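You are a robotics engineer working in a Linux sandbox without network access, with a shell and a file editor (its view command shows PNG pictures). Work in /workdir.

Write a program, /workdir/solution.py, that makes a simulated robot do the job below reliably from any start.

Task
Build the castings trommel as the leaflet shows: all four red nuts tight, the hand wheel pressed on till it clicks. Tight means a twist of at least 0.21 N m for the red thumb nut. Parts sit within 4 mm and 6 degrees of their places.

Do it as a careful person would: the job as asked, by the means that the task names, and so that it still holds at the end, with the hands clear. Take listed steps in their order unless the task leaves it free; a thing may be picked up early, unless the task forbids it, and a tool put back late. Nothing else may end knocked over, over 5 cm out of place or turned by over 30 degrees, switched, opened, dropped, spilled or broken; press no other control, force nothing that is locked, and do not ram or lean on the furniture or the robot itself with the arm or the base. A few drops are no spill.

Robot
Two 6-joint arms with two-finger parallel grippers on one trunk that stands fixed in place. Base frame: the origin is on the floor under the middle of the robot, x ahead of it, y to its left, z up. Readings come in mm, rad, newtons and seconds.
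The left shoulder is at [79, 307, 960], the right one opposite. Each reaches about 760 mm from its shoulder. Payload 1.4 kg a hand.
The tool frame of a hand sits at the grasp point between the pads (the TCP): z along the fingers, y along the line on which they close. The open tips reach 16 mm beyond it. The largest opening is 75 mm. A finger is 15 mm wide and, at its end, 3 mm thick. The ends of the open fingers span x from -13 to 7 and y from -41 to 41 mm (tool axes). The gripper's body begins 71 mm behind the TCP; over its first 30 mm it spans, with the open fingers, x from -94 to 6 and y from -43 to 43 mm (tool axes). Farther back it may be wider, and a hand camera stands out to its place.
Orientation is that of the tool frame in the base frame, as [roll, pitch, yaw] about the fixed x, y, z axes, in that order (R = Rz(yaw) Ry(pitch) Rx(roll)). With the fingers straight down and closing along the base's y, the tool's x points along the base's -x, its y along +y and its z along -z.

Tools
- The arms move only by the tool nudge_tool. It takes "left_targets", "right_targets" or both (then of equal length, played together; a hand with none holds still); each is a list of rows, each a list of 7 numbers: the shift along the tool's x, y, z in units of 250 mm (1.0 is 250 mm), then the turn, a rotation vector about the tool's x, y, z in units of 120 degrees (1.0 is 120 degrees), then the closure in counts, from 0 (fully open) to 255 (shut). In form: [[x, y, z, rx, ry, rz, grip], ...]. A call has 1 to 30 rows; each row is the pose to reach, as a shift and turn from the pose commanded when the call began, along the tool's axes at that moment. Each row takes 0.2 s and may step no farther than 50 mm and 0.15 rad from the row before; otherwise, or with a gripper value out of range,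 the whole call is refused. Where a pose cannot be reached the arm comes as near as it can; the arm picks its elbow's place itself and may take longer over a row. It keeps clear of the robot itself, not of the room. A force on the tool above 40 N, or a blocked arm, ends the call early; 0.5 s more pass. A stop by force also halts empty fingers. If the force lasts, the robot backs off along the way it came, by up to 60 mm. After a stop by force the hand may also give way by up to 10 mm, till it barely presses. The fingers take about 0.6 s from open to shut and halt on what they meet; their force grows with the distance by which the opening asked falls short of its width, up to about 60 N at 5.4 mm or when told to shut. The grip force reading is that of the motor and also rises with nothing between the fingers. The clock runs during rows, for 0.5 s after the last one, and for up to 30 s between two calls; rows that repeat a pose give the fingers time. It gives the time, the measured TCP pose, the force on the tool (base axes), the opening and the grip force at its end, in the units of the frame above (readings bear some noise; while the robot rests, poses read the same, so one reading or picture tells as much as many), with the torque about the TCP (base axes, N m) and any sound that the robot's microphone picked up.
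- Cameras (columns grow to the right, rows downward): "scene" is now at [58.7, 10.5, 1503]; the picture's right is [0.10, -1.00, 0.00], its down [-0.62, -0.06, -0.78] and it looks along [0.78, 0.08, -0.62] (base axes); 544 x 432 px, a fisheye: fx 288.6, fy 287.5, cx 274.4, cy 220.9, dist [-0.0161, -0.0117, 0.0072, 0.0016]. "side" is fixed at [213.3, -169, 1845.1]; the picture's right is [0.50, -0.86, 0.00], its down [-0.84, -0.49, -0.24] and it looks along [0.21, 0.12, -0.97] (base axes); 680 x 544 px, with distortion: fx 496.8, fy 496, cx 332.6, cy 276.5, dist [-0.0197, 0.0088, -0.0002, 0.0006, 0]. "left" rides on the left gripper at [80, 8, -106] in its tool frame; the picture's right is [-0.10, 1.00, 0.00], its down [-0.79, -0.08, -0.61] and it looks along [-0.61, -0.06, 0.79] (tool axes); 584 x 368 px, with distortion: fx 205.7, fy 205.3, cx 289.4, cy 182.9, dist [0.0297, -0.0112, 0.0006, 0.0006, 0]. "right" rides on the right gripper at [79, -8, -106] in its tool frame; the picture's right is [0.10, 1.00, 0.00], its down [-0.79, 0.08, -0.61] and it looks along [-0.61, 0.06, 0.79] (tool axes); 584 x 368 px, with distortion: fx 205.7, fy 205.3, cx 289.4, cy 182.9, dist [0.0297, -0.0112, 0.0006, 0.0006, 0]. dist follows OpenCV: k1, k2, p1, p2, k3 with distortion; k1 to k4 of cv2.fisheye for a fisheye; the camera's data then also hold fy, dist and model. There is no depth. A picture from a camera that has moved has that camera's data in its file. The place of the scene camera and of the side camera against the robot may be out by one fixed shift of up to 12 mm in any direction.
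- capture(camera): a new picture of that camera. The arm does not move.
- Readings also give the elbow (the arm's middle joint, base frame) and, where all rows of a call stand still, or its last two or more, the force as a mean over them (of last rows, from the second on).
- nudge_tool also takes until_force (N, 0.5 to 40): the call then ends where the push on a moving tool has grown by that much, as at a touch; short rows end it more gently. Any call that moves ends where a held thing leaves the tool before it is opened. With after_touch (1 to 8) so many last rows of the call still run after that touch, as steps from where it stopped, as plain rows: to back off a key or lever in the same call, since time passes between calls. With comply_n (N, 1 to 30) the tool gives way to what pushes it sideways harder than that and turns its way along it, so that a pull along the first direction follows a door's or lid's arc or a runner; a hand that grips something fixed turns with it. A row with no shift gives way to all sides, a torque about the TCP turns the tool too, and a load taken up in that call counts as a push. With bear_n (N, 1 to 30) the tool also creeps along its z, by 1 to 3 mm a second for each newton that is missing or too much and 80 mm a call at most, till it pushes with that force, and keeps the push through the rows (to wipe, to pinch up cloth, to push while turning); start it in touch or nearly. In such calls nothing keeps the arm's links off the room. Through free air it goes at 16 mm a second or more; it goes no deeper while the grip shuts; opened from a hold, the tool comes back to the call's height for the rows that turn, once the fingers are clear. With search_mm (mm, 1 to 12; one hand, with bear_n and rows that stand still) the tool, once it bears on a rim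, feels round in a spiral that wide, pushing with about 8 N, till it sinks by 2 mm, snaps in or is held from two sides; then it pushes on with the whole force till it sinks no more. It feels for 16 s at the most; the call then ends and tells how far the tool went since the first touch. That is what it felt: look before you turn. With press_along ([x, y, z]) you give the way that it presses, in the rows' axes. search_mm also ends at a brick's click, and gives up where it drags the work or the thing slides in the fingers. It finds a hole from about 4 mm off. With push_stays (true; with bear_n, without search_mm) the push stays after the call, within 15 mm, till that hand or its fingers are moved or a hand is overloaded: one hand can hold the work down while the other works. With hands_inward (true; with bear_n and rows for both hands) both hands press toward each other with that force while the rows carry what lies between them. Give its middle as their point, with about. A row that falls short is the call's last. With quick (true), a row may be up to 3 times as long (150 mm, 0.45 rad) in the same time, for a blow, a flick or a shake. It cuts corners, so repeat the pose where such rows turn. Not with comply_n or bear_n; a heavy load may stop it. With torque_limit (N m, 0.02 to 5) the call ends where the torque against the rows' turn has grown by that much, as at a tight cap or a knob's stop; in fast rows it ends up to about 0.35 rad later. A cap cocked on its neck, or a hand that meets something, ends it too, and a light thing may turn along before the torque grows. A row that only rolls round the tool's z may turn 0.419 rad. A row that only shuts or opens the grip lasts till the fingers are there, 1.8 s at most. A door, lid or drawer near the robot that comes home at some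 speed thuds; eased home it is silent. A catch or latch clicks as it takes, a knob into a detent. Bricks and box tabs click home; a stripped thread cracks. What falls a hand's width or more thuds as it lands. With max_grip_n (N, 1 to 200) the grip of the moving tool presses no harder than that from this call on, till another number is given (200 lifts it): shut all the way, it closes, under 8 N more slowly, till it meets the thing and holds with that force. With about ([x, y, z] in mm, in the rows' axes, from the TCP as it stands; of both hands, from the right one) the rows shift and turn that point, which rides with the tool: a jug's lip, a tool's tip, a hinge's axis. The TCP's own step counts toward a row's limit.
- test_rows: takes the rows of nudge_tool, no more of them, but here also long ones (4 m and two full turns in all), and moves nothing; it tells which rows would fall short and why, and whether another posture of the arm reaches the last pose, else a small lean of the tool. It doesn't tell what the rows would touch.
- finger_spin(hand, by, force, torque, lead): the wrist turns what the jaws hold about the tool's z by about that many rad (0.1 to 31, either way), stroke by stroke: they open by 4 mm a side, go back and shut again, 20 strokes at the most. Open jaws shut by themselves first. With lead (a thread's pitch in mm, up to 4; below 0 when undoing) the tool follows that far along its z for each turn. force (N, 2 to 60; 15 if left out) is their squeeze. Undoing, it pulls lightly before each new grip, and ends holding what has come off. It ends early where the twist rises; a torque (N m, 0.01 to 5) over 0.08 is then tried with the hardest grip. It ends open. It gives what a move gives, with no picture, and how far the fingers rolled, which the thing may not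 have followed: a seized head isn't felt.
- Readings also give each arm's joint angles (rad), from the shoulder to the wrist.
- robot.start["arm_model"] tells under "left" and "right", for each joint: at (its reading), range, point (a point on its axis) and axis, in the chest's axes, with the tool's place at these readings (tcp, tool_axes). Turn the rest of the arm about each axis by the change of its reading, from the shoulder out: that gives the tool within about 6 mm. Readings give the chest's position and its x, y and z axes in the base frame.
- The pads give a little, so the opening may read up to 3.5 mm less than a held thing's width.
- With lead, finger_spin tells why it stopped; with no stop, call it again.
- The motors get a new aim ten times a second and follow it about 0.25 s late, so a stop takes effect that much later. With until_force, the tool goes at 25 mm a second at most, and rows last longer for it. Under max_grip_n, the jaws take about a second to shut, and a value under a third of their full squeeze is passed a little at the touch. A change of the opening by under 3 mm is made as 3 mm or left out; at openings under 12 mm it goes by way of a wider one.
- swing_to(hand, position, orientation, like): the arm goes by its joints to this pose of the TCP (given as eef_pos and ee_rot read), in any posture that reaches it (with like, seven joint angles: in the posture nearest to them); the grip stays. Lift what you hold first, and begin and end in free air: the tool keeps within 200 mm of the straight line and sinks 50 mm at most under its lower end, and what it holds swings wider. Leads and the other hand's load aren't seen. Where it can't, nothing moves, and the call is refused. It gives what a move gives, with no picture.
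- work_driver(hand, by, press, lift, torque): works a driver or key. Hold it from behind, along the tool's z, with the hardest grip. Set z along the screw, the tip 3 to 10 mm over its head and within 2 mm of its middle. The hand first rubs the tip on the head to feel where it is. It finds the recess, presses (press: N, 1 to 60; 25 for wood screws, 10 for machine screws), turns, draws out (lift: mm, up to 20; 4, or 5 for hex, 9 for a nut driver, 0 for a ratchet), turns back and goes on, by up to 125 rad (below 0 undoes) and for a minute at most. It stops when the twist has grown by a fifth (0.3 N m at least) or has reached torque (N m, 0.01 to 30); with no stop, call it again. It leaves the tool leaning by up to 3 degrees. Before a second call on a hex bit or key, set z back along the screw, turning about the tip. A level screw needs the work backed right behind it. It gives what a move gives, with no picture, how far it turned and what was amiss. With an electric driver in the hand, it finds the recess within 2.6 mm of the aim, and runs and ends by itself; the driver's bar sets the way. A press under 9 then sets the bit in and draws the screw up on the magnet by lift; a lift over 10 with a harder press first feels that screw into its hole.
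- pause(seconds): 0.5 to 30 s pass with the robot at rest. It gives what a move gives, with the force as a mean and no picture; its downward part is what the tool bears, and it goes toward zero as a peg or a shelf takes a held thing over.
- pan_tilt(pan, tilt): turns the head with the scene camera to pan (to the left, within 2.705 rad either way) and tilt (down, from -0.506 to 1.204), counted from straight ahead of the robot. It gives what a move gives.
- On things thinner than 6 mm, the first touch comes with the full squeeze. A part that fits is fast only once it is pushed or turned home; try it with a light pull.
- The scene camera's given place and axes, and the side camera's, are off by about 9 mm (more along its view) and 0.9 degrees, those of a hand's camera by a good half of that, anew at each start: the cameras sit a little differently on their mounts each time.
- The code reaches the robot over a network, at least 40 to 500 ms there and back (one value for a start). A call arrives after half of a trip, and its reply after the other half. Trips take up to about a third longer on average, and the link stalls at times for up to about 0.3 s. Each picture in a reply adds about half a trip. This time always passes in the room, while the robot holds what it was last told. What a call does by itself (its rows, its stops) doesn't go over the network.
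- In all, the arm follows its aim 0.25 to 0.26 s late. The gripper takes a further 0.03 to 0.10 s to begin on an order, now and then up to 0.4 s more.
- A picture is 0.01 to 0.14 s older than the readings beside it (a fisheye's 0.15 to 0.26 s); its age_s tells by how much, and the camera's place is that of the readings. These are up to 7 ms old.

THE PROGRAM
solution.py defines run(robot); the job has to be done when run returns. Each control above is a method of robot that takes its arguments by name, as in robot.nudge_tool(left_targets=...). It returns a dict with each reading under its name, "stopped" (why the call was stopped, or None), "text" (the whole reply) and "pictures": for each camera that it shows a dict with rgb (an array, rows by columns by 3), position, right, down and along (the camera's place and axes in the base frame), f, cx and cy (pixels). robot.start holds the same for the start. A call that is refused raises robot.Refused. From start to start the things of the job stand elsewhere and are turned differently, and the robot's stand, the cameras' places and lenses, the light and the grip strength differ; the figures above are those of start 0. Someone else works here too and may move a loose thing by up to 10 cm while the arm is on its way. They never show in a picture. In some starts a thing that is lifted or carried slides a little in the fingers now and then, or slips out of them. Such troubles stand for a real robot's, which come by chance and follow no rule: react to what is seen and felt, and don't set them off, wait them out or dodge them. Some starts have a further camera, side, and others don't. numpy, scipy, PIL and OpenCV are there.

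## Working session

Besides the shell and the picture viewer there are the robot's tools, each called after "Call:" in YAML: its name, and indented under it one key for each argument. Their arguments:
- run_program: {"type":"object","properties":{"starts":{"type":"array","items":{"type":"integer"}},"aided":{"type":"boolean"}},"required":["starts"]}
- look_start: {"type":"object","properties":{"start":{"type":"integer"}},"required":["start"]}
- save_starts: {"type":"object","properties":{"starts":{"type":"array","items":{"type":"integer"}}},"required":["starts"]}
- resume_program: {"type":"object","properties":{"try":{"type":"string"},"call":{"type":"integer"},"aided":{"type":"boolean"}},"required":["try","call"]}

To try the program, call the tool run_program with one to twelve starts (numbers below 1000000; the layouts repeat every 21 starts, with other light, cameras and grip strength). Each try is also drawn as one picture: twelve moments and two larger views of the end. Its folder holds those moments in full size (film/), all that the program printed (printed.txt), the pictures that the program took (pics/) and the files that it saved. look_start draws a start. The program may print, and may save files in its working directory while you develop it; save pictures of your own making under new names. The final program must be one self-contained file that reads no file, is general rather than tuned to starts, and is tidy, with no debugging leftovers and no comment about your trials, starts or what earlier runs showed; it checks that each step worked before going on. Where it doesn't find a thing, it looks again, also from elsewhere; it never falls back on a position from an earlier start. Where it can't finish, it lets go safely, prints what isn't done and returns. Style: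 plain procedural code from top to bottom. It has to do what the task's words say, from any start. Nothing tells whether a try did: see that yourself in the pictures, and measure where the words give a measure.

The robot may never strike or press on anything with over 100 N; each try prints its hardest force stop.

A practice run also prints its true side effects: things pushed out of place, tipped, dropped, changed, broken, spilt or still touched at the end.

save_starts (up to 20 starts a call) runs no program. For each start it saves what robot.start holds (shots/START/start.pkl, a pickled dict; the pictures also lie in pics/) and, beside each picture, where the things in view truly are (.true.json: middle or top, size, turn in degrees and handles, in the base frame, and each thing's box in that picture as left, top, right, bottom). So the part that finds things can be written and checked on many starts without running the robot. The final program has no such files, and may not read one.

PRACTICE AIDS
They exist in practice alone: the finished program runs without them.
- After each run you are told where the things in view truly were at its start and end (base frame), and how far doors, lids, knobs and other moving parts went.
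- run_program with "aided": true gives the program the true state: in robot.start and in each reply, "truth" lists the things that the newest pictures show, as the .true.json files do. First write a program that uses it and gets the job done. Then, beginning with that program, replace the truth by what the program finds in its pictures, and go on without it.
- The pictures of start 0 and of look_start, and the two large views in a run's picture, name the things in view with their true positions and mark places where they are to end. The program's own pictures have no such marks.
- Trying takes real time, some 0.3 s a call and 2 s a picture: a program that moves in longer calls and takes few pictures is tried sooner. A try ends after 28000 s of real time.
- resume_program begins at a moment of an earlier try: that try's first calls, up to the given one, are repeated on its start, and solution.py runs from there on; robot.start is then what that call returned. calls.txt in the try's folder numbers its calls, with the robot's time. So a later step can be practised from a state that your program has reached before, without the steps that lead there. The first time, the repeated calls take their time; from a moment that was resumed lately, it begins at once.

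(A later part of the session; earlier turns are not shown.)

```bash
cd /workdir && cat src/b_parts.py src/j_act.py
```

```text
# ---------------------------------------------------------------- the parts

PAINTS = dict(grey=(-0.1, 0.01, 0), steel=(-0.3, -0.05, 0.05), white=(0.1, 0.02, 0.02), black=(-1.3, 0.05, 0.02),
              wood=(0.07, 0.14, 0.22), beech=(-0.14, 0.29, 0.4), yellow=(-0.25, 0.18, 0.85), orange=(-0.25, 0.52, 0.47),
              brass=(-0.3, 0.25, 0.6), red=(-0.35, 0.65, 0.14), green=(-0.55, -0.32, 0.15), blue=(-0.5, -0.43, -0.46))
TABLE, BOARD = 740.0, 9.0
STUDS, RODS, SOCKET = [(-85, 0), (85, 0)], [(-45, 76.2), (45, 76.2)], (-128.8, 0)
CRADLES = [(x, y) for x in (114, 52) for y in (12.4, 78.4)]
POST_PEGS = [(-119, -1.5), (-69, -1.5)]
PEGS = [(x, y, 3.2, 21) for x in (-119, -59) for y in (-73, -138)] + [(x, y, 3.4, 34) for x, y in POST_PEGS] + [(31, 42, 5, 19)]


def rounded(a, b, r):
    return [(sx * (a - r + r * np.cos(t)), sy * (b - r + r * np.sin(t)))
            for sx, sy in ((1, 1), (-1, 1), (-1, -1), (1, -1)) for t in (np.arange(4) * PI / 6)[::sx * sy]]


def lobed(r, n):
    return [(r * np.cos(a + b), r * np.sin(a + b)) for a in (np.arange(n) + 0.5) * 2 * PI / n for b in (-0.75 / n, 0.75 / n)]


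def forks(paint, T, z0, floor, top):
    """The two slotted cheeks that bear a roller."""
    pieces = []
    for x0, x1 in ((10.6, 15), (-15, -10.6)):
        pieces.append((paint, box(x0, x1, -11, 11, z0, floor, T)))
        pieces += [(paint, prism([(4 * s, floor), (11 * s, floor), (11 * s, top), (6.5 * s, top), (4 * s, top - 4)], x0, x1,
                                 T @ rz(PI / 2) @ rx(PI / 2))) for s in (1, -1)]
    return pieces


def socket(paint, T):
    return paint, box(-14.5, 14.5, -14.5, 14.5, -0.2, 24.1, T), box(-10.1, 10.1, -10.1, 10.1, -0.2, 24.15, T)


def bed_pieces():
    pieces = [('green', box(-152, 152, -91.7, 91.7, 3.6, 13.8)), socket('green', at(*SOCKET, 14))]
    pieces += [('black', box(-1, 1, -1, 1, 0, 3.6, at(x, y))) for x in (130, -130) for y in (70, -70)]
    pieces += [('green', box(x - 1.2, x + 1.2, -59.6, 59.6, 13.8, 19)) for x in (-102.4, -67.8, 0, 67.8, 102.4, 150)]
    pieces += [('green', box(x0, x1, y - 1.2, y + 1.2, 13.8, 19)) for y in (58.4, -58.4) for x0, x1 in ((-66.6, 66.6), (103.6, 148.8))]
    return pieces + [('steel', rod(3.3, 13.8, 42.4, at(*p))) for p in STUDS] + [('steel', rod(3.8, 13.8, 140, at(*p))) for p in RODS]


def pan_pieces(paint, half):
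    return [(paint, prism(rounded(half, 55, 5), 0, 32), prism(rounded(half - 1.8, 53.2, 3.2), 2, 32.05))]


def drum_pieces():
    return ([('blue', rod(56, z, z + 10), rod(43, z - 0.05, z + 10.05)) for z in (0, 85, 170)]
            + [('blue', rod(12, 170, 192)), ('steel', rod(6, 192, 204)), ('grey', rod(46, 10, 170), rod(45, 9.95, 170.05))])


def hopper_pieces():
    side = rx(PI / 2)
    return [('grey', prism([(-13, 0), (5, 0), (5, 77), (-13, 81.6)], -9, 9, side)),
            ('grey', prism([(-30, 86), (30, 70.5), (30, 94), (8, 130), (-30, 130)], -28, 28, side),
             prism([(-28.2, 87.3), (30.05, 72.3), (30.05, 94.02), (8.03, 130.05), (-28.2, 130.05)], -26.2, 26.2, side))]


def finger_pieces(side, sections):
    cuts = [[(x0, side * y0, z), (x1, side * y0, z), (x1, side * y1, z), (x0, side * y1, z)] for z, x0, x1, y0, y1 in sections]
    return [('black', loft(a, b)) for a, b in zip(cuts, cuts[1:])]


SHAPES = dict(
    table=make_shape([('grey', box(0, 3000, -1500, 1500, -0.5, 0))], 8),
    leaflet=make_shape([('white', box(0, 1, -210, 210, 0, 303, ry(23 * DEG)))], 8),
    left_board=make_shape([('wood', box(-142, 142, -170, 170, 0, BOARD)), socket('wood', at(-61.5, -79, 5))]
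                          + [piece for p in CRADLES for piece in forks('wood', at(*p), BOARD, 26, 36)], 4),
    right_board=make_shape([('wood', box(-142, 142, -170, 170, 0, BOARD))]
                           + [('wood', rod(r, BOARD, top, at(x, y))) for x, y, r, top in PEGS], 4),
    bed=make_shape(bed_pieces(), 3),
    stand=make_shape([('grey', box(-15, 15, -58, 58, 0, 12), rod(5.2, -0.05, 12.05))]
                     + forks('grey', at(0, 42), 12, 41.4, 53) + forks('grey', at(0, -42), 12, 41.4, 53), 2),
    roller=make_shape([('yellow', rod(14.9, -7.5, 7.5)), ('yellow', rod(18, 7.5, 9)), ('yellow', rod(18, -9, -7.5)),
                       ('steel', rod(3.3, -16, 16))], 2),
    nut=make_shape([('brass', rod(9, 0, 6.2)), ('red', prism(lobed(15, 6), 6.2, 14.6)),
                    ('red', prism(lobed(15, 6), 14.6, 16, top=lobed(13.8, 6)), rod(4.3, 14, 16.05))], 2),
    post=make_shape([('white', rod(9, 0, 94), rod(4.45, -0.05, 94.05))]),
    black_pan=make_shape(pan_pieces('black', 30)),
    orange_pan=make_shape(pan_pieces('orange', 30)),
    white_pan=make_shape(pan_pieces('white', 20.5)),
    brush=make_shape([piece for s in (1, -1) for piece in (
        ('beech', box(0, 78 * s, -2, 20, 0, 16), rod(5.2, -0.05, 16.05, at(45 * s, 9))),
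        ('black', box(10.6 * s, 74 * s, -19.3, -2, 0.3, 11.3)))]),
    drum=make_shape(drum_pieces(), 4),
    hopper=make_shape(hopper_pieces()),
    wheel=make_shape([('black', rod(12, 0, 14.4)), ('black', rod(27.2, 14.4, 23.2)),
                      ('black', prism(circle(27.2, 28), 23.2, 25.2, top=circle(25.4, 28)))]))

FINGER = [(13.7, -4.5, 7.4, -0.6, 2.3), (-10.4, -26, 7.9, 0.1, 6), (-22.9, -35.3, 8.1, 0.6, 10.2), (-35.4, -46.1, 8.3, 1.1, 15.6)]
FINGERS = [make_shape(finger_pieces(side, FINGER), 1.5) for side in (1, -1)]
FINGER_ROOTS = [make_shape(finger_pieces(side, [(-33, -48, 9, 0, 16), (-56, -80, 9, 0, 29)]), 500) for side in (1, -1)]
PALM = make_shape([('black', box(-94, 8, -66, 66, -101, -55))], 500)

ON_SIDE = [rx(PI / 2), rx(-PI / 2), ry(PI / 2), ry(-PI / 2)]
OTHER_RESTS = dict(stand=[ry(PI / 2), rx(PI)], roller=[rx(PI / 2), rx(25 * DEG)], nut=[rx(PI), rx(PI / 2), rx(50 * DEG)],
                   post=[rx(PI / 2)], brush=[rx(PI), rx(-PI / 2)], drum=[rx(PI / 2)], wheel=[rx(PI), rx(43 * DEG)],
                   hopper=[rx(76 * DEG), rx(-76 * DEG), ry(70 * DEG), ry(-79 * DEG), rx(PI)] + ON_SIDE,
                   black_pan=[ry(PI / 2), rx(PI)], orange_pan=[ry(PI / 2), rx(PI)], white_pan=[ry(PI / 2), rx(PI)])
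PERIODS = dict(stand=PI, roller=PI, nut=PI / 3, black_pan=PI, orange_pan=PI, white_pan=PI)


# ---------------------------------------------------------------- taking and setting

ROUND = ('nut', 'roller', 'post', 'drum', 'wheel')
PADS = 9 * Z


def in_fingers(thing, hand, slide, turn):
    """The covariance of a held thing that may slide and turn between the pads."""
    A = recentre(apply(hand['T'], PADS), centre_of(thing))
    return A @ turned(spread(slide, min(0.4 * slide, 0.5), slide, min(turn, 1.0), turn, min(turn, 1.0)), hand['T']) @ A.T


def take_hold(thing, hand, G):
    """The fingers have shut on the thing, which squares it to their pads."""
    free = np.array([1, 0, 1, 0, 1, 0])
    A = recentre(apply(hand['T'], PADS), centre_of(thing)) @ np.kron(np.eye(2), hand['T'][:3, :3])
    T = hand['T'] @ twist(free * twist_of(inv(hand['T']) @ thing['T'] @ G, PADS), PADS) @ inv(G)
    suppose(thing, T, in_fingers(thing, hand, 1.0, 1.2), thing, hand, A * free @ inv(A))
    hand.update(holds=thing, grip=hand['width'])


def reach_for(hand, thing, grasp, opening):
    """Puts the open fingers round the thing, with the tool at this pose in the thing's frame."""
    tool = thing['T'] @ grasp
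    travel(hand, joints_for(hand, shifted(tool, way_back(tool))), opening)
    if not sight(hand, thing):
        raise RuntimeError('the ' + thing['kind'] + ' is not where it was')
    level_out(thing)
    tool = thing['T'] @ grasp
    approach(hand, shifted(tool, way_back(tool, 20)), way_back(tool, 20))
    approach(hand, tool, way_back(tool, 20), free=False)
    note('at grasp', miss=inv(tool)[:3, :3] @ (hand['T'] - tool)[:3, 3])


def pick_up(thing, plan):
    hand = plan['hand']
    park(other_hand(hand))
    reach_for(hand, thing, plan['tool'], plan['opening'])
    set_fingers(hand, SHUT, max_grip_n=200)
    note('shut', width=hand['width'], due=plan['width'])
    if abs(hand['width'] + 1 - plan['width']) > 4:
        open_up(hand)
        thing['found'] = False
        raise RuntimeError('the fingers missed the ' + thing['kind'])
    take_hold(thing, hand, plan['G'])
    skin = apply(thing['T'], skin_of(thing))
    lift = next((h for h in (40, 70, 100) if gaps(skin + h * Z, 0.0, things_of(*LANDMARKS)).min() > 4), 140)
    glide(hand, shifted(hand['T'], lift * Z), 8)


def open_up(hand):
    """Eases the arm, opens the fingers as far as there is room and draws them back."""
    thing, hand['holds'] = hand['holds'], None
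    openings = np.minimum(hand['width'] + np.array([15, 12, 9, 7]), 75)
    room = clearance(hand, np.array([hand['q']] * 4), openings, obstacles(), alone=True)
    rows = rows_to(hand['aim'], [plain_pose(hand, hand['q'])] * 5)
    opening = openings[np.minimum(room, min(room.max() - 0.3, 3)).argmax()]
    if thing:
        suppose(thing, thing['T'], spread(1, 1, 1.5, 1.5, 1.5, 1.5), thing)
    play([(hand, rows, np.r_[np.full(len(rows) - 3, hand['opening']), np.full(3, opening)])])
    clear = shifted(hand['T'], way_back(hand['T']))
    if not glide(hand, clear):
        glide(hand, clear)


def watch(thing, view):
    """Tells from the view of the hand that holds it whether the thing has slid in the fingers, or swung down."""
    hand, scene = thing['hand'], [other for other in scene_of(view['camera']) if other is not thing]
    pivot, options = hand['T'] @ at(*PADS), []
    for swing, slide, turn in [(0, 0.2, 0.3)] + [(a, 3.5, 8) for a in np.arange(-4, 5) * 16 * DEG]:
        trial = dict(thing, T=pivot @ ry(swing) @ inv(pivot) @ thing['T'])
        if abs(swing) < 20 * DEG or centre_of(trial)[2] < centre_of(thing)[2] - 4:
            fit = match(view, [trial], scene + [trial], centre_of(trial), doubt(thing, view['camera']) + in_fingers(trial, hand, slide, turn), 2, 200)
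            T = twist(fit['d'], fit['centre']) @ trial['T']
            options.append((fit['score'] - 0.07 * (slide > 1) - 0.15 * min(norm(logr(T @ inv(thing['T']))), 0.5), T))
    best = max(options, key=lambda option: option[0])
    note('watch', s=np.array([o[0] for o in options]) * 100, moved=twist_of(inv(hand['T']) @ best[1] @ inv(thing['T']) @ hand['T'], PADS) / [1, 1, 1, DEG, DEG, DEG], slid=best is not options[0])
    slid = best is not options[0] and best[0] > 0.24
    if slid:
        suppose(thing, best[1], in_fingers(thing, hand, 1.5, 2.5), hand, hand)
    return slid


def tool_at(thing, goal, height):
    """The pose of the tool that holds the thing this high over its place."""
    return goal['base']['T'] @ at(z=height) @ goal['place'] @ inv(thing['local'])


def offset_of(thing, goal):
    return (inv(goal['base']['T']) @ thing['T'] - goal['place'])[:3, 3]


def like_places(thing, goal):
    return goal['place'] @ (spins(24) if thing['kind'] == 'nut' else ALIKE[thing['kind']])


def axis_of(goal):
    return goal['base']['T'][:3, 2]


def misfit(thing, goal):
    """How far the thing is from its place: the shift of its middle and its turn."""
    places = goal['base']['T'] @ like_places(thing, goal)
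    nearest = places[(places[:, :3, :3] * thing['T'][:3, :3]).sum((1, 2)).argmax()]
    turn = angle(nearest[:3, 2], thing['T'][:3, 2]) if thing['kind'] in ROUND else norm(logr(thing['T'] @ inv(nearest)))
    return centre_of(thing) - apply(nearest, thing['shape']['centre']), turn


def bring_over(thing, goal):
    """Carries the held thing to a little over its place. Returns the goal, turned as the grasp suits it."""
    hand, height = thing['hand'], goal['entry'] + 22
    for _ in range(3):
        places, grasp = like_places(thing, goal), dict(G=inv(thing['local']), width=hand['width'])
        costs = sum(np.minimum(place_costs(hand, thing, goal['base']['T'] @ at(z=slack) @ places, axis_of(goal) * (height - slack), [grasp]), 100)
                    for slack in (0, 3))
        if costs.min() >= 200:
            break
        goal = dict(goal, place=places[costs.argmin()])
        travel(hand, joints_for(hand, tool_at(thing, goal, height)))
        view = look(hand['camera'], goal['base'])
        watch(thing, view)
        measure(view, [thing], 0.3)
        if misfit(thing, goal)[1] < 10 * DEG:
            return goal
    raise RuntimeError('the ' + thing['kind'] + ' has swung too far in the fingers')


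def rub(hand, tool, axis, length, width, force, turn=0.0, count=27):
    """Presses against the axis and rubs to and fro about this tool pose, in strokes along the way that the arm gives most."""
    J = np.cross(axis, jacobian(hand, hand['q'])[:3].T)
    across, k = np.linalg.eigh(J.T / STIFFNESS @ J)[1][:, -1] * RANDOM.choice([1, -1]), np.arange(count) + 1
    shifts = np.outer(length * np.sin(k * PI / 3), np.cross(axis, across)) + np.outer(np.linspace(-width, width, count), across)
    poses = [twist(np.r_[shift, axis * turn * np.sin(n * PI / 4.5)], tool[:3, 3]) @ tool for n, shift in zip(k, shifts)]
    follow(hand, leading(hand, poses + [tool, shifted(tool, -0.5 * axis)], -force * axis))


def look_on(thing, goal, unlike):
    """Measures the held thing against its place with the camera of the other hand."""
    hand, base = thing['hand'], goal['base']
    helper = other_hand(hand)
    if helper['opening'] != SHUT and onlooker(helper, apply(base['T'], goal['place'][:3, 3] + (goal['entry'] + 3) * Z), axis_of(goal), unlike):
        view = look(helper['camera'], base)
        if base['on']:
            measure(view, [base], 0.3, NUDGED / 4)
        measure(view, [thing], 0.3, in_fingers(thing, hand, 1.0, 1.5))


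def enter(thing, goal):
    """Sets the held thing onto its stud or into its socket: by sight, then by trying round about and rubbing on the rim."""
    hand, axis, entry = thing['hand'], axis_of(goal), goal['entry']
    hidden, inside = thing['kind'] in ('post', 'hopper'), max(entry - 4, 2.5)
    for attempt in range(11):
        approach(hand, tool_at(thing, goal, entry + 6), 12 * axis)
        view = look(hand['camera'], goal['base'])
        if watch(thing, view):
            measure(view, [thing], 0.3)
        if attempt + hidden in (1, 2, 7):
            look_on(thing, goal, (hand if attempt + hidden == 1 else other_hand(hand))['camera'])
        note('hover', off=offset_of(thing, goal) - entry * Z, attempt=attempt)
        aside = (attempt > 1) * (1 + 0.2 * attempt) * (goal['base']['T'] @ rz(2.4 * attempt))[:3, 0]
        if not approach(hand, shifted(tool_at(thing, goal, entry - 1.5), aside), 11 * axis, 5, force=-2.5 * axis):
            break
        note('peck', off=offset_of(thing, goal) - entry * Z)
        height = offset_of(thing, goal)[2]
        if height > inside:
            size = 1.5 if attempt or hidden else 1.0
            rub(hand, tool_at(thing, goal, height), axis, 4.5 * size, 2 * size, 2.5)
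            note('rub', off=offset_of(thing, goal) - entry * Z)
        offset = offset_of(thing, goal)
        if offset[2] < inside and norm(offset[:2]) < 8:
            return
    raise RuntimeError('the ' + thing['kind'] + ' does not go in')


def seat(thing, goal):
    """Lowers the held thing the rest of the way, and shakes it down where it sticks."""
    hand, axis = thing['hand'], axis_of(goal)
    glide(hand, tool_at(thing, goal, 0), 7, -2 * axis)
    note('down', off=offset_of(thing, goal))
    for force in (3, 4, 7):
        height = offset_of(thing, goal)[2]
        if height > 0.3 + 0.4 * force:
            rub(hand, tool_at(thing, goal, min(height / 2, 3)), axis, 2 + force, force / 2, force, 3 * DEG, 18)
            note('shaken', off=offset_of(thing, goal))


def set_down(thing, spot):
    """Sets the held thing down on a free spot."""
    hand, table = thing['hand'], the('table')
    goal = bring_over(thing, dict(base=table, place=inv(table['T']) @ spot, entry=9))
    approach(hand, tool_at(thing, goal, -1), 25 * Z, 6, force=-2 * Z)
    open_up(hand)
    sight(hand, thing)


def put_away(thing):
    """Sets the held thing down on the handiest free spot."""
    hand, spots = thing['hand'], free_spots(thing, 6000)
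    costs = place_costs(hand, thing, at(z=1) @ spots, 31 * Z, [dict(G=inv(thing['local']), width=hand['width'] + 8)])[:, 0]
    costs += norm(spots[:, :3, 3] - thing['T'][:3, 3]) / 250 + np.linspace(0, 1, len(spots)) ** 2 + 2 * (spots[:, 2, 2] < 0.9)
    if costs.min(initial=np.inf) == np.inf:
        raise RuntimeError('there is no free spot for the ' + thing['kind'])
    set_down(thing, spots[costs.argmin()])


def fetch(thing, goal):
    """Takes the thing in a grasp with which it can go to its place, by way of a free spot if need be."""
    for _ in range(4):
        if not thing['found']:
            find_again(thing)
        plan = plan_transfer(thing, goal['base']['T'] @ at(z=1) @ like_places(thing, goal), axis_of(goal) * (goal['entry'] + 22))
        pick_up(thing, plan)
        if plan['spot'] is None:
            return
        set_down(thing, plan['spot'])
    raise RuntimeError('the ' + thing['kind'] + ' could not be brought within reach')


def in_place(thing, goal):
    shift, turn = misfit(thing, goal)
    note('misfit ' + thing['kind'], found=thing['found'], shift=shift @ the('bed')['T'][:3, :3], turn=turn / DEG)
    return norm(shift) < 4.2 and shift[2] < 2.4 and turn < 3 * DEG + 1.2 / thing['shape']['radius']


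def check_place(hand, thing, goal):
    if not (sight(hand, thing) and in_place(thing, goal) or any(inspect(thing) and in_place(thing, goal) for _ in range(2))):
        raise RuntimeError('the ' + thing['kind'] + ' does not sit in its place')


def mount(thing, goal):
    """Takes the thing to its place and checks that it sits there."""
    fetch(thing, goal)
    hand, goal = thing['hand'], bring_over(thing, goal)
    enter(thing, goal)
    park(other_hand(hand))
    seat(thing, goal)
    open_up(hand)
    check_place(hand, thing, goal)
    suppose(thing, thing['T'], np.zeros((6, 6)), thing, goal['base'])
```

```bash
cd /workdir && cat src/k_work.py src/l_job.py dev/harness.py dev/x5.py
```

```text
# ---------------------------------------------------------------- the bed

FEET = np.array([(x, y, 0) for x in (-140, 140) for y in (-80, 80)])
HANDLES = np.array([(x, y, 34) for x, y in STUDS])
STUD_GRASPS = (spins(24)[:, None] @ [grasp['G'] for grasp in pinches([DOWN], 7, 12, flips=[0], most=10)]).reshape(-1, 4, 4)


def plan_drag(beds):
    """The best grasps for the two hands on the two studs while the bed goes through these poses, and their cost."""
    bed, choices, big = the('bed'), [], RADII > 9
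    for hand, handle in zip(WORLD['hands'], HANDLES):
        tools = at(*apply(beds, handle).T)[:, None] @ STUD_GRASPS
        costs = np.max([tool_costs(hand, row, 22.0, 5 * Z, obstacles(bed) + [dict(bed, T=T), ROOM]) for row, T in zip(tools, beds)], 0)
        costs += 4 * np.maximum(0.45 - joint_room(joints_for(hand, tools)), 0).max(0)
        best = np.argsort(costs)[:40]
        ends = tools[[0, -1]][:, best]
        balls = [balls_of(hand, joints_for(hand, row), 22.0)[:, big] for row in np.r_[tools[:, best], shifted(ends, way_back(ends))]]
        choices.append((costs[best], tools[0, best], np.float32(balls)))
    (left_costs, left_tools, left_balls), (right_costs, right_tools, right_balls) = choices
    gap = np.min([(norm(a[:, None, :, None] - b[None, :, None]) - RADII[big] - RADII[big, None]).min((2, 3))
                  for a, b in zip(left_balls, right_balls)], 0)
    costs = left_costs[:, None] + right_costs + np.where(gap > 12, 0.003 * np.maximum(55 - gap, 0) ** 2, np.inf)
    i, k = np.unravel_index(costs.argmin(), costs.shape)
    note('drag option', cost=costs[i, k], gap=gap[i, k], tilts=np.array([angle(T[:3, 2], -Z) for T in (left_tools[i], right_tools[k])]) / DEG)
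    return costs[i, k], [inv(bed['T']) @ left_tools[i], inv(bed['T']) @ right_tools[k]]


def drag_bed(goal):
    """Slides the bed by its two studs, bearing part of its weight, as far toward the goal as one hold allows."""
    bed, hands = the('bed'), WORLD['hands']
    for share in (1, 0.55, 0.3):
        end = between(bed['T'], goal, share)
        cost, grasps = plan_drag(np.array([between(bed['T'], end, s) for s in np.linspace(0, 1, 6)]))
        if cost < 4:
            break
    if cost == np.inf:
        raise RuntimeError('the hands cannot both reach the bed')
    for hand, grasp in sorted(zip(hands, grasps), key=lambda pair: -(bed['T'] @ pair[1])[0, 3]):
        reach_for(hand, bed, grasp, 22.0)
        set_fingers(hand, SHUT, max_grip_n=200)
    start, tools, pull = bed['T'], [hand['T'] for hand in hands], 5.0
    first = apply(start, HANDLES)
    now = start
    for _ in range(40):
        way = norm(apply(end, HANDLES) - apply(now, HANDLES)).max()
        if way < 6 or min(hand['width'] for hand in hands) < 2:
            break
        ahead = between(now, end, min(15 / way, 1))
        slide, step = unit(apply(ahead, FEET) - apply(now, FEET)), apply(ahead, HANDLES) - apply(now, HANDLES)
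        moment, arms = np.cross(FEET @ now[:3, :3].T, slide).mean(0), HANDLES * X @ ahead[:3, :3].T
        forces = pull / 2 * (slide.mean(0) + np.cross(moment, arms) / norm(arms[0]) ** 2) * [1, 1, 0]
        forces += min(0.8 * pull, 7) * Z
        together(hands, [leading(hand, [shifted(tool, by)], force)[0]
                         for hand, tool, by, force in zip(hands, tools, apply(ahead, HANDLES) - first, forces)])
        studs = np.array([apply(hand['T'] @ inv(tool), point) for hand, tool, point in zip(hands, tools, first)])
        missing = ((apply(ahead, HANDLES) - studs) * step).sum() / np.sqrt(2 * (step ** 2).sum())
        pull = np.clip(pull + 0.08 * missing, 3, 20)
        now = at(*studs.mean(0)[:2], start[2, 3]) @ rz(np.arctan2(*(studs[1] - studs[0])[1::-1]))
        note('drag', now=np.r_[now[:2, 3], yaw_of(now) / DEG], pull=pull, F=norm(forces), z=studs[:, 2] - first[:, 2], w=np.array([h['width'] for h in hands]))
    ease(hands)
    suppose(bed, now, spread(6, 6, 0.3, 0.1, 0.1, 4), bed)
    for board in things_of(*BOARDS):
        board['found'] = False
    for hand in hands:
        measure(snapshot(hand['camera']), [bed], 0.3, rough=2)
    for board in things_of(*BOARDS):
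        loosen(board, spread(10, 10, 0.1, 0.05, 0.05, 3))
    for hand in hands:
        open_up(hand)
    note('dragged', bed=np.r_[bed['T'][:2, 3], yaw_of(bed['T']) / DEG], end=np.r_[end[:2, 3], yaw_of(end) / DEG])


def askew():
    return abs(wrap(yaw_of(the('bed')['T']) + PI / 2))


def place_bed():
    """Turns the bed to face the robot and draws it within easy reach, once the parts in its way are set aside."""
    bed, front, WORLD['sweep'] = the('bed'), table_front(), []
    y, near = np.mean([board['T'][1, 3] for board in things_of(*BOARDS)]), np.clip(front + 110, 410, 430)
    if askew() < 12 * DEG and bed['T'][0, 3] < near + 48:
        return
    mind_tall_things()
    stages = [at(near, y, bed['T'][2, 3]) @ rz(-PI / 2)]
    if askew() > 25 * DEG:
        stages.insert(0, at(max(min(bed['T'][0, 3], front + 175) - near, 0)) @ stages[0])
    WORLD['sweep'] = [between(A, B, s) for A, B in zip([bed['T']] + stages, stages) for s in np.linspace(0, 1, 15)]
    for thing in sorted(things_of(*dict.fromkeys(KIT)), key=lambda thing: -centre_of(thing)[2]):
        if thing['found'] and under_bed(apply(thing['T'], skin_of(thing)), 10).any() and ground_under(apply(thing['T'], skin_of(thing))).min() == TABLE:
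            pick_up(thing, plan_transfer(thing, at(z=1) @ free_spots(thing, 1000)[:40], 31 * Z))
            put_away(thing)
    for hand in WORLD['hands']:
        park(hand)
    for stage, most in zip(stages, (40, 25)[-len(stages):]):
        for _ in range(4):
            if norm(apply(stage, HANDLES) - apply(bed['T'], HANDLES)).max() > most:
                drag_bed(stage)
    WORLD['sweep'] = []
    take_stock()
    if askew() > 12 * DEG or bed['T'][0, 3] > near + 48:
        raise RuntimeError('the bed has not come within easy reach')


# ---------------------------------------------------------------- the nuts

THREAD, PITCH = 7.5, 1.25
RUNNING_GRIP = 25.0
# The twist that a tight nut must show: the 0.21 N m asked for, the joints' friction in the reading, and a margin.
TIGHT = 0.95


def plan_strokes(nut, seat):
    """The hand, its first pose in the frame of the nut's seat, and the angle of the longest clear clockwise stroke."""
    grasps, options = np.array([grasp['G'] for grasp in GRASPS['nut']]), []
    poses = at(z=1) @ spins(48)[::-1, None] @ grasps
    for hand in WORLD['hands']:
        costs = tool_costs(hand, seat @ poses, 39.0, 8 * Z, obstacles(nut) + [ROOM], poses.size)
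        for count in range(5, 26):
            rows = (np.arange(48)[:, None] + np.arange(count)) % 48
            worth = count * (1 - 1.3 * (grasps[:, 0, 2] ** 2 + grasps[:, 1, 2] ** 2)) / (1 + 0.6 * costs[rows].max(1))
            first, k = np.unravel_index(worth.argmax(), worth.shape)
            options.append((worth.max(), hand, poses[first, k], (count - 1) * PI / 24))
    worth, hand, grasp, sweep = max(options, key=lambda option: option[0])
    note('plan strokes', hand=hand['name'], cost=sweep / DEG, k=int(round(angle(grasp[:3, 2], -Z) / DEG)), spot=False, closing=np.arctan2(grasp[1, 1], grasp[0, 1]) / DEG)
    if worth == 0:
        raise RuntimeError('there is no room to turn a nut')
    return hand, grasp, sweep


def stroke(hand, seat, grasp, sweep, grip):
    """Opens the fingers, turns them back about the nut, shuts them and turns the nut on by this angle."""
    now = sweep / 2 + wrap(-yaw_of(inv(seat) @ hand['T'] @ inv(grasp)) - sweep / 2)
    back, forth = (np.linspace(a, b, int(abs(b - a) / 0.33) + 2)[1:] for a, b in ((now, 0), (0, sweep)))
    rows = list(plain_pose(hand, leading(hand, seat @ rz(-np.r_[back, forth]) @ grasp, -Z)))
    rows = [hand['aim']] + rows[:len(back)] + [rows[len(back) - 1]] * 2 + rows[len(back):]
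    play([(hand, rows, [38.0] * (len(back) + 2) + [SHUT] * (len(forth) + 1))], quick=True, max_grip_n=grip)


def tighten(hand, seat, grasp, sweep):
    """Turns the nut on in small steps with the hardest grip, till it is tight or the stroke ends. Returns the greatest twist."""
    stroke(hand, seat, grasp, 0.0, 200)
    tool, turn, twists = inv(seat) @ hand['T'], 0.0, [0.0]
    while turn < sweep and twists[-1] < TIGHT:
        turn += np.clip((TIGHT + 0.3 - twists[-1]) / 8, 0.05, 0.12)
        follow(hand, leading(hand, [seat @ rz(-turn) @ tool]))
        twists.append(hand['torque'][2])
    note('snug', w=hand['width'], r=np.rint(100 * np.array(twists[1:])).astype(int))
    ease([hand])
    return max(twists)


def nut_height(hand, nut, goal, guess):
    """Measures how high the nut is over its seat."""
    bed = goal['base']
    T = bed['T'] @ goal['place'] @ at(z=guess) @ rz(yaw_of(inv(bed['T']) @ hand['T'] @ ACROSS))
    suppose(nut, T, spread(0.4, 0.4, 2.5, 0.7, 0.7, 15), bed, bed)
    if not measure(look(hand['camera'], bed), [nut], 0.3)['good'] and not inspect(nut):
        suppose(nut, nut['T'], NUDGED, GROUND)
        nut['found'] = False
        raise RuntimeError('a nut has come off')
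    note('nut height', h=offset_of(nut, goal)[2])
    return offset_of(nut, goal)[2]


def screw_on(nut, goal):
    """Sets the nut on its thread, runs it down with a grip that slips before it can harm the thread, and tightens it."""
    bed = goal['base']
    if not nut['on']:
        mount(nut, dict(goal, place=goal['place'] @ at(z=THREAD)))
    hand, grasp, sweep = plan_strokes(nut, bed['T'] @ goal['place'])
    park(other_hand(hand))
    reach_for(hand, bed, goal['place'] @ grasp, 38.0)
    seat, twists, tight = bed['T'] @ goal['place'], [], False
    for _ in range(round(min(offset_of(nut, goal)[2] + 1, THREAD + 0.3) / PITCH * 2 * PI / sweep)):
        stroke(hand, seat, grasp, sweep, RUNNING_GRIP)
        note('stroke', by=(_ + 1) * sweep / 2 / PI, M=hand['torque'][2], w=hand['width'], miss=twist_of(hand['T'] @ inv(seat @ rz(-sweep) @ grasp), apply(seat, 11 * Z)) / [1, 1, 1, DEG, DEG, DEG])
    while len(twists) < 9 and not tight:
        twists.append(tighten(hand, seat, grasp, sweep))
        tight = twists[-1] >= TIGHT or sum(twist > 0.7 * TIGHT for twist in twists) > 3
    open_up(hand)
    if nut_height(hand, nut, goal, 0 if tight else 3) > 2.5 or not tight:
        raise RuntimeError('a nut is not tight on its seat')


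# ---------------------------------------------------------------- the hand wheel

DRUM_PLACE = at(-90, 0, 115.8) @ ry(PI / 2)


def hold_drum(hand, drum):
    """Takes the drum by the top of its ring at the feed end and holds it down on the rollers."""
    costs, tools = pick_costs(hand, drum, drum['T'], [dict(grasp, G=at(z=-85) @ grasp['G']) for grasp in GRASPS['drum']])
    if costs.min() == np.inf:
        raise RuntimeError('the drum cannot be held')
    reach_for(hand, drum, inv(drum['T']) @ tools.reshape(-1, 4, 4)[(costs - 0.5 * tools[..., 2, 3]).argmin()], 28.0)
    set_fingers(hand, SHUT, max_grip_n=200)
    if not 5 < hand['width'] < 13:
        raise RuntimeError('the fingers missed the drum')
    tool = hand['T']
    together([hand], leading(hand, [shifted(tool, -Z)], -6 * Z), 0.02)
    return tool


def centre_drum(hand, tool):
    """Slides the drum, which the hand holds by its ring, to the middle of its play between the flanges."""
    bed, push = the('bed'), 0.0
    for _ in range(8):
        look(hand['camera'], bed)
        miss = STUDS[0][0] - apply(inv(bed['T']) @ hand['T'], PADS)[0]
        note('centre', miss=miss)
        if abs(miss) < 1.0:
            break
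        push = np.clip(push + 0.3 * miss, -4, 4) * (push * miss >= 0)
        along = bed['T'][:3, 0]
        glide(hand, shifted(tool, (miss + (hand['T'] - tool)[:3, 3] @ along) * along), 2, push * along)


def squeeze(wheel, goal, ring, force):
    """Pushes the wheel onto the shaft, or pulls it, while the other hand holds against it. Returns the wheel's height over its place."""
    hand, axis, height = wheel['hand'], axis_of(goal), max(offset_of(wheel, goal)[2], 0)
    helper = other_hand(hand)
    together([hand, helper], [leading(hand, [tool_at(wheel, goal, height - np.sign(force))], -force * axis)[0],
                              leading(helper, [shifted(ring, -Z)], 0.9 * force * axis - (5 + 0.3 * abs(force)) * Z)[0]], 0.02)
    note('press', F=force, off=offset_of(wheel, goal), tilt=misfit(wheel, goal)[1] / DEG, helper=(helper['T'] - ring)[:3, 3], w=helper['width'])
    return offset_of(wheel, goal)[2]


def press_on(wheel, goal):
    """Presses the wheel onto the shaft till it clicks, tries it with a light pull, and sets the drum right again."""
    drum = goal['base']
    if not wheel['on']:
        fetch(wheel, goal)
        hand, goal = wheel['hand'], bring_over(wheel, goal)
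        helper, clicks = other_hand(hand), WORLD['clicks']
        approach(hand, tool_at(wheel, goal, goal['entry'] + 8), 12 * axis_of(goal))
        look_on(wheel, goal, hand['camera'])
        ring = hold_drum(helper, drum)
        enter(wheel, goal)
        seat(wheel, goal)
        for force in range(6, 37, 3):
            if squeeze(wheel, goal, ring, force) > 16 - force > 0 or WORLD['clicks'] > clicks:
                break
        ease([hand, helper])
        fast = all(squeeze(wheel, goal, ring, -pull) < 4 + 0.6 * pull for pull in ([5] if WORLD['clicks'] > clicks else [5, 10]))
        ease([hand, helper])
        if not fast:
            glide(hand, tool_at(wheel, goal, goal['entry'] + 12), 4)
            raise RuntimeError('the wheel is not fast on the shaft')
        open_up(hand)
        suppose(wheel, drum['T'] @ goal['place'], NUDGED / 4, drum, drum)
    else:
        helper = WORLD['hands'][0]
        ring = hold_drum(helper, drum)
    centre_drum(helper, ring)
    open_up(helper)
    check_place(helper, drum, dict(base=the('bed'), place=DRUM_PLACE))


# ---------------------------------------------------------------- the job

# The leaflet's steps: what is done, to which part, its place on the bed (the wheel's on the drum), and from what height it goes on.
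STEPS = ([(mount, 'stand', at(*p, 14), 28.5) for p in STUDS] + [(screw_on, 'nut', at(*p, 26), 9) for p in STUDS]
         + [(mount, 'roller', at(x, y, 58.7) @ ry(PI / 2), 26) for x in (85, -85) for y in (42, -42)]
         + [(mount, kind, at(x, 0, 14), 5) for kind, x in (('black_pan', -33.9), ('orange_pan', 33.9), ('white_pan', 126.2))]
         + [(mount, 'post', at(*p, 14), 126) for p in RODS] + [(mount, 'brush', at(0, 67.2, 108), 32)]
         + [(screw_on, 'nut', at(*p, 124), 9) for p in RODS]
         + [(mount, 'drum', DRUM_PLACE, 5), (mount, 'hopper', at(-124.8, 0, 14), 24), (press_on, 'wheel', at(z=192), 12)])


def clear_hands():
    """Lets go of whatever the hands hold, a loose thing on a free spot, and takes them out of the way."""
    hands = WORLD['hands']
    ease([hand for hand in hands if hand['opening'] == SHUT] or hands)
    for hand in hands:
        if not hand['holds'] and clearance(hand, hand['q'][None], hand['width'], obstacles(), alone=True)[0] < 8:
            open_up(hand)
    for hand in sorted(hands, key=lambda hand: bool(hand['holds'])):
        if hand['holds']:
            put_away(hand['holds'])
        park(hand)


def persist(action, *arguments, tries=5):
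    """Does a step, and begins it anew with clear hands if it goes wrong. Tells whether it worked."""
    for attempt in range(tries):
        try:
            if attempt:
                clear_hands()
                mind_landmarks()
            action(*arguments)
            return True
        except (RuntimeError, WORLD['robot'].Refused) as trouble:
            print('Trouble:', trouble)
    return False


def do_step(action, thing, goal):
    loosen(the('bed'), spread(0.7, 0.7, 0.05, 0.02, 0.02, 0.25))
    mind_tall_things()
    action(thing, goal)


def build():
    """Goes through the leaflet. Returns the kinds of the parts that are not in place."""
    if not (persist(take_stock) and persist(place_bed)):
        return [kind for _, kind, _, _ in STEPS]
    for number, (action, kind, place, entry) in enumerate(STEPS):
        goal = dict(base=the('drum' if kind == 'wheel' else 'bed'), place=place, entry=entry)
        thing = min((thing for thing in things_of(kind) if not thing['on']),
                    key=lambda thing: (not thing['found'], norm(offset_of(thing, goal))))
        if not persist(do_step, action, thing, goal):
            return [kind for _, kind, _, _ in STEPS[number:]]
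    return []


def run(robot):
    wake_up(robot)
    undone = build()
    persist(clear_hands)
    print('Not done: ' + ', '.join(undone) if undone else 'The trommel is built.')


# ======== dev harness
import pickle, os, time, sys, traceback, glob
DEV = dict(n=0, f=open('log.txt', 'w', buffering=1), snaps=open('snaps.pkl', 'wb'), t=0, t0=time.time(), pending=None, truth=[], fits=[])
np.set_printoptions(precision=1, suppress=True, linewidth=200)
cv2.setNumThreads(1)
START = int(os.getcwd().split('start')[-1].split('_')[0])
def note(tag, **k):
    DEV['f'].write('%4d %5.0f %s %s\n' % (DEV['n'], DEV['t'], tag, ' '.join('%s=%s' % (a, '%.2f' % b if isinstance(b, float) else b) for a, b in k.items())))
def _flush():
    p = DEV['pending']
    if p:
        p.update(cam=p['cam']['T'], things=[(t['kind'], t['T'], bool(t['hand'])) for t in known()], hands=[(h['T'], h['width'], h['q'], h['errors']) for h in WORLD['hands']], fits=DEV['fits'])
        pickle.dump(p, DEV['snaps']); DEV['snaps'].flush()
        note('  .pic', c=p['name'], f=' '.join('%s:%.2f(%.1f)' % f for f in DEV['fits']))
    DEV.update(pending=None, fits=[])
_call = call
def call(name, **k):
    _flush()
    r = _call(name, **k); DEV['n'] += 1; DEV['t'] = r.get('t', DEV['t'])
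    if r.get('stopped') or 'out of reach' in r['text'] or any(w in r['text'] for w in ('heard', 'sound', 'click', 'thud', 'crack')) or name == 'finger_spin' or 'search_mm' in k:
        note('!! ' + name, stopped=r.get('stopped'), text=' | '.join(l for l in r['text'].split('\n') if not any(l.startswith(a) for a in ('left_', 'right_', 'chest', 't:', 'head'))))
    if name == 'capture':
        pic = r['pictures'][k['camera']]
        cam = WORLD.get('head', dict(T=None)) if k['camera'] == 'scene' else WORLD['hands'][k['camera'] == 'right']['camera']
        DEV['pending'] = dict(n=DEV['n'], name=k['camera'], cam=cam, truth=r.get('truth'), pic={a: b for a, b in pic.items() if a != 'rgb'}, png=cv2.imencode('.png', pic['rgb'], [16, 1])[1])
    else:
        pickle.dump(dict(n=DEV['n'], call=name, k=k, r={a: b for a, b in r.items() if a not in ('pictures', 'truth')}, q=[h['q'] for h in WORLD['hands']], aim=[h.get('aim') for h in WORLD['hands']]), DEV['snaps'])
    return r
_measure = measure
def measure(view, group, *a, **k):
    f = _measure(view, group, *a, **k)
    DEV['fits'].append((group[0].get('kind', 'fing')[:5] + '+' * (len(group) > 1), f['score'], norm(f['d'][:3])))
    return f
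def checkpoint(tag):
    _flush(); keep = {k: v for k, v in WORLD.items() if k not in ('robot', 'views')}
    pickle.dump(keep, open('cp_%d.pkl' % DEV['n'], 'wb')); note('== ' + tag, real='%.0f' % (time.time() - DEV['t0']), cpu='%.0f' % time.process_time())
def print(*a): note('ERROR' if a[0] == 'Trouble:' else 'SAID', e=' '.join(map(str, a[a[0] == 'Trouble:':])))
_persist = persist
def persist(action, *a, **k):
    r = _persist(action, *a, **k); checkpoint('%s %s' % (a[1]['kind'] if a else action.__name__, r)); return r
_take_stock = take_stock
def take_stock():
    _take_stock()
    note('found', r=' '.join('%s%s' % (t['kind'][:3], '%.0f' % (100 * max(r[0] for r in t['results'])) if t.get('results') else '') + '?' * (not t['found']) for t in WORLD['things']), marks=np.array([np.r_[t['T'][:2, 3], yaw_of(t['T']) / DEG] for t in things_of('table', *LANDMARKS)]).ravel())
def begin(robot, resume=None):
    WORLD['robot'] = robot
    if robot.start.get('t', 1) > 0:
        WORLD.update(pickle.load(open(resume, 'rb')), views=[]); DEV['n'] = int(resume.split('cp_')[-1][:-4])
        for t in WORLD['things']: t['shape'] = SHAPES[t['kind']]
        return True
    wake_up(robot); persist(take_stock)
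def step(i):
    action, kind, place, entry = STEPS[i]
    goal = dict(base=the('drum' if kind == 'wheel' else 'bed'), place=place, entry=entry)
    return action, min((t for t in things_of(kind) if not t['on']), key=lambda t: (not t['found'], norm(offset_of(t, goal)))), goal
def do(*ii, tries=3):
    for i in ii:
        s = step(i)
        if not persist(do_step, *s, tries=tries): raise RuntimeError('gave up')
    return s
full_run = run
def run(robot):
    try: experiment(robot)
    except Exception: note('CRASH', e=traceback.format_exc())
    _flush(); DEV['snaps'].close()
def experiment(robot): full_run(robot)
```

```bash
cd /workdir && sed -n '/^def fit_at/,$p' src/f_find.py && cat src/i_look.py
```

```text
def fit_at(thing, T):
    """How well the kept views bear out that the thing is about here."""
    found, thing['found'] = thing['found'], False
    fit = examine(thing['shape'], T, spread(3, 3, 0.5, 0.1, 0.1, 2), WORLD['views'])[2]
    thing['found'] = found
    return fit


def tell_ends_apart():
    """The bed's outline is the same either way round. Takes it to lie the way that its ribs and rods fit."""
    bed = the('bed')
    fits = [fit_at(bed, bed['T'] @ rz(turn)) for turn in (0, PI)]
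    note('ends', fits=100 * np.array(fits))
    if fits[1] > fits[0]:
        suppose(bed, bed['T'] @ rz(PI), spread(3, 3, 0.1, 0.05, 0.05, 2), bed)


def find_boards(all_clues):
    for board, side in zip(things_of(*BOARDS), (1, -1)):
        if not board['found']:
            find(board, all_clues, (table_front() + 220, the('bed')['T'][1, 3] + 320 * side, -PI / 2), (100, 180, 0.12), 0.07)


# ---------------------------------------------------------------- looking

KIT = ['drum', 'orange_pan', 'black_pan', 'wheel', 'brush'] + ['roller'] * 4 + ['nut'] * 4 + ['post'] * 2 + ['white_pan', 'hopper', 'stand', 'stand']
NUDGED = spread(2, 2, 1, 2, 2, 3)


def snapshot(camera):
    return dict(make_view(call('capture', camera=camera['name'])['pictures'][camera['name']]), camera=camera, T=camera['T'])


def look(camera, target=None):
    """Takes a picture and learns how the camera sits from the fingers and the landmarks, or the one by the target. Returns the view."""
    view, hand = snapshot(camera), camera['hand']
    if hand and not hand['holds'] and hand['width'] > 30 and hand['looks'] < 7:
        measure(view, hand['parts'][:2], 0.5, rough=3)
        hand['looks'] += 1
    marks = [thing for thing in things_of(*LANDMARKS) if in_picture(view, pixels(view, apply(thing['T'], skin_of(thing)))).mean() > 0.15
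             and thing['found'] and not (hand and norm(centre_of(thing) - camera['T'][:3, 3]) > 560)]
    if marks and min(np.trace(doubt(thing, camera)[:3, :3]) for thing in marks) > 4 ** 2:
        measure(view, marks, 0.25, rough=8)
    if target and ground_under(centre_of(target)) > TABLE + BOARD:
        marks = things_of('bed')
    for thing in marks[::-1]:
        measure(view, [thing], 0.3, rough=1.5 if thing['kind'] == 'bed' else 3)
    return view


def look_from_above(hand, bearing, reach, tilt=0.0, roll=0.0):
    q = plain_joints(hand, at(*hand['shoulder']) @ rz(bearing) @ at(reach, 0, 45) @ ry(PI - tilt) @ rz(roll))
    travel(hand, np.clip(q, LOWEST + 0.05, HIGHEST - 0.05), 75.0)
    keep_view(look(hand['camera']))


def survey(hand):
    """Looks at the bed and at the hand's own side of the table from several places."""
    side, to_bed = hand['side'], the('bed')['T'][:3, 3] - hand['shoulder']
    park(other_hand(hand))
    for place in ((np.arctan2(to_bed[1], to_bed[0]), 350), (0, 450, 0.26, 0.5 * side), (0.55 * side, 380, 0.1, -0.4 * side), (0.15 * side, 250)):
        look_from_above(hand, *place)


def fresh_clues():
    for view in WORLD['views']:
        view['T'] = the('bed')['T'] @ view['from_bed'] if view['camera']['hand'] else view['camera']['T']
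    return [clues(view) for view in WORLD['views']]


def find_in_holder(thing):
    """Looks for a roller in the cradles, or a post on the pegs."""
    holders = dict(roller=[the('left_board')['T'] @ at(*p, 29) @ ry(PI / 2) for p in CRADLES],
                   post=[the('right_board')['T'] @ at(*p, BOARD) for p in POST_PEGS])
    for T in holders.get(thing['kind'], []):
        if all(norm(other['T'][:3, 3] - T[:3, 3]) > 15 for other in known()):
            T, C, fit = examine(thing['shape'], T, spread(2, 2, 1, 2, 2, 2), WORLD['views'])
            if fit > 0.28:
                suppose(thing, T, C + spread(1, 1, 1, 1, 1, 1), the('bed'))
                return True
    return False


def wake_up(robot):
    """Starts with nothing known, lifts the arms out of the way and turns the head to the table."""
    WORLD.update(robot=robot, P=np.zeros((0, 0)), blocks=[], things=[], hands=[], views=[], sweep=[], clicks=0)
    add_hands(robot.start)
    for kind in ['table', 'leaflet', *LANDMARKS] + KIT:
        add_thing(kind)
    for hand in WORLD['hands']:
        follow(hand, spaced(hand, [hand['q'], np.r_[hand['q'][0], PARKED[1:]], PARKED * [hand['side'], 1, 1, 1, 1, 1]], 40))
    call('pan_tilt', pan=0.1, tilt=1.05)
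    call('pause', seconds=0.5)
    WORLD['head'] = add_camera('scene', make_view(call('capture', camera='scene')['pictures']['scene'])['T'], spread(7, 7, 10, 0.6, 0.6, 0.6))


def head_view():
    """Takes the arms out of the way and begins the kept views anew with one from the head."""
    for hand in WORLD['hands']:
        park(hand)
    WORLD['views'] = []
    keep_view(snapshot(WORLD['head']))
    return WORLD['views'][0]


def find_landmarks():
    """Finds the table, the bed, the boards and the leaflet from the head, and makes sure of them with the hands' cameras."""
    view, bed = head_view(), the('bed')
    for thing in WORLD['things']:
        thing['found'] = False
    find_table(view)
    measure(view, things_of('table'), 0.05, rough=8)
    seen = [clues(view)]
    if not (find(bed, seen, (table_front() + 250, 50, 0), (200, 400, PI), 0.1) or find(bed, seen, (500, 50, 0), (300, 600, PI), 0.06)):
        raise RuntimeError('the bed was not found')
    find_boards(seen)
    find(the('leaflet'), seen, (table_front() + 420, bed['T'][1, 3], 0), (120, 300, 0.3), 0.07)
    for thing in WORLD['things']:
        thing['found'] |= bool(thing['on'])
        if thing['found'] and thing['kind'] in LANDMARKS:
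            measure(view, [thing], 0.25, rough=2)
    for least in (0.33, 0.28, 0.2):
        for hand in WORLD['hands'][::-1]:
            survey(hand)
        all_clues = fresh_clues()
        tell_ends_apart()
        for board in things_of(*BOARDS):
            note('board', fit=100 * fit_at(board, board['T']))
            board['found'] = board['found'] and fit_at(board, board['T']) > least
        if all(board['found'] for board in things_of(*BOARDS)):
            return all_clues
        find_boards(fresh_clues())
    raise RuntimeError('the two boards were not found')


def search(thing, all_clues, reaches, least=0.16):
    """Searches ever farther round the place where the thing was last seen, or round its board. Tells whether it was found."""
    board = the('left_board' if thing['kind'] in ('drum', 'hopper', 'stand', 'roller') else 'right_board')
    if not thing['T'][:3, 3].any():
        thing['T'] = thing['local'] = at(40) @ board['T']
        reaches = reaches[-1:]
    return find_in_holder(thing) or any(find(thing, all_clues, centre_of(thing) * [1, 1, 0], (reach, reach, PI), least) for reach in reaches)


def take_stock():
    """Finds the bed and all the parts."""
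    all_clues = find_landmarks()
    for thing in things_of(*dict.fromkeys(KIT)):
        if not thing['found']:
            search(thing, all_clues, (55, 280))


def find_again(thing):
    """Searches new pictures for a thing that is not where it was: from above its last place, then from all round."""
    thing['found'], last = False, centre_of(thing)
    near, far = sorted(WORLD['hands'], key=lambda hand: norm(last - hand['shoulder']))
    x, y, _ = last - near['shoulder']
    measure(head_view(), things_of('bed'), 0.25, rough=2)
    for roll in RANDOM.uniform((-0.8, 0.2), (-0.2, 0.8)):
        look_from_above(near, np.arctan2(y, x), np.clip(np.hypot(x, y) - 70, 230, 450), np.hypot(x, y) / 2500, roll)
    for hand, reaches, least in ((None, [115], 0.18), (near, [115, 300], 0.16), (far, [115, 300, 600], 0.12)):
        if hand:
            survey(hand)
        if search(thing, fresh_clues(), reaches, least):
            return
    raise RuntimeError('the ' + thing['kind'] + ' was not found')


def onlooker(hand, point, axis, unlike):
    """Takes a free hand to where its camera sees this point, from another side of the axis than unlike. Tells whether there is such a place."""
    other, count = other_hand(hand), 2500
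    bearing, tilt, roll, u, v, distance = RANDOM.uniform((-PI, 0, -PI, -0.7, -0.65, 150), (PI, 1.5, PI, 0.7, -0.2, 330), (count, 6)).T
    tools = rz(bearing) @ ry(PI - tilt) @ rz(roll)
    sights = ((tools @ hand['camera']['local'])[:, :3, :3] @ unit(np.c_[u, v, np.ones(count)])[..., None])[..., 0]
    eyes = point - distance[:, None] * sights
    q = joints_for(hand, shifted(tools, eyes - (tools @ hand['camera']['local'])[:, :3, 3]))
    alike = unit(np.cross(sights, axis)) @ unit(np.cross(point - unlike['T'][:3, 3], axis))
    costs = distance / 100 + 1.5 * alike ** 2 + 3 * (sights @ axis + 0.45 * axis[2]) ** 2 + np.where(joint_room(q) > 0.1, 0, np.inf)
    balls, things = balls_of(other, other['q'][None], other['width'])[0], known() + [ROOM]
    screens = [thing for thing in obstacles() if norm(centre_of(thing) - point) > 10]
    for k in np.argsort(costs)[:min(150, np.isfinite(costs).sum())]:
        line = eyes[k] + np.arange(0, distance[k] - 25, 5)[:, None] * sights[k]
        if (gaps(line, 0.0, screens).min() > 6 and (norm(line[:, None] - balls) - RADII).min() > 6
                and clearance(hand, q[k][None], 50.0, things)[0] > 28):
            travel(hand, q[k], 50.0)
            return True
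    return False


def sight(hand, thing, loose=NUDGED):
    """Measures a thing that is not held with the hand's camera. Tells whether it is there."""
    thing['found'] = True
    there = measure(look(hand['camera'], thing), [thing], 0.33, loose)['good']
    thing['found'] = there or bool(thing['on']) or thing['kind'] in LANDMARKS
    return there


def inspect(thing):
    """Takes a close look at a thing from a new side. Tells whether it is there."""
    for hand in sorted(WORLD['hands'], key=lambda hand: norm(hand['T'][:3, 3] - centre_of(thing))):
        thing['found'] = True
        park(other_hand(hand))
        if onlooker(hand, centre_of(thing), Z, hand['camera']) and sight(hand, thing, 2 * NUDGED):
            return True
    thing['found'] = bool(thing['on'])
    return False


def mind_tall_things():
    """Checks from the head that the tall loose things, which an arm could knock over, still stand where they did."""
    tall = [thing for thing in things_of('drum', 'hopper') if not thing['on']]
    view = tall and snapshot(WORLD['head'])
    balls = np.concatenate([balls_of(hand, hand['q'][None], hand['width']) for hand in WORLD['hands']])
    for thing in tall:
        centre = centre_of(thing)
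        hidden = (norm(np.cross(balls - centre, unit(view['T'][:3, 3] - centre))) - RADII).min() < 25
        score = match(view, [thing], known(), centre, doubt(thing, WORLD['head']) + NUDGED, 1, 200)['score']
        note('tall', kind=thing['kind'], hidden=hidden, score=score)
        if not thing['found'] or (score < 0.28 and not hidden and thing['T'][2, 2] > 0.9):
            find_again(thing)


def mind_landmarks():
    """Checks from the head that the bed and the boards lie where they did, and takes stock anew if not."""
    view = head_view()
    if not all(thing['found'] and measure(view, [thing], 0.25, rough=3)['good'] for thing in things_of(*LANDMARKS)):
        take_stock()
```

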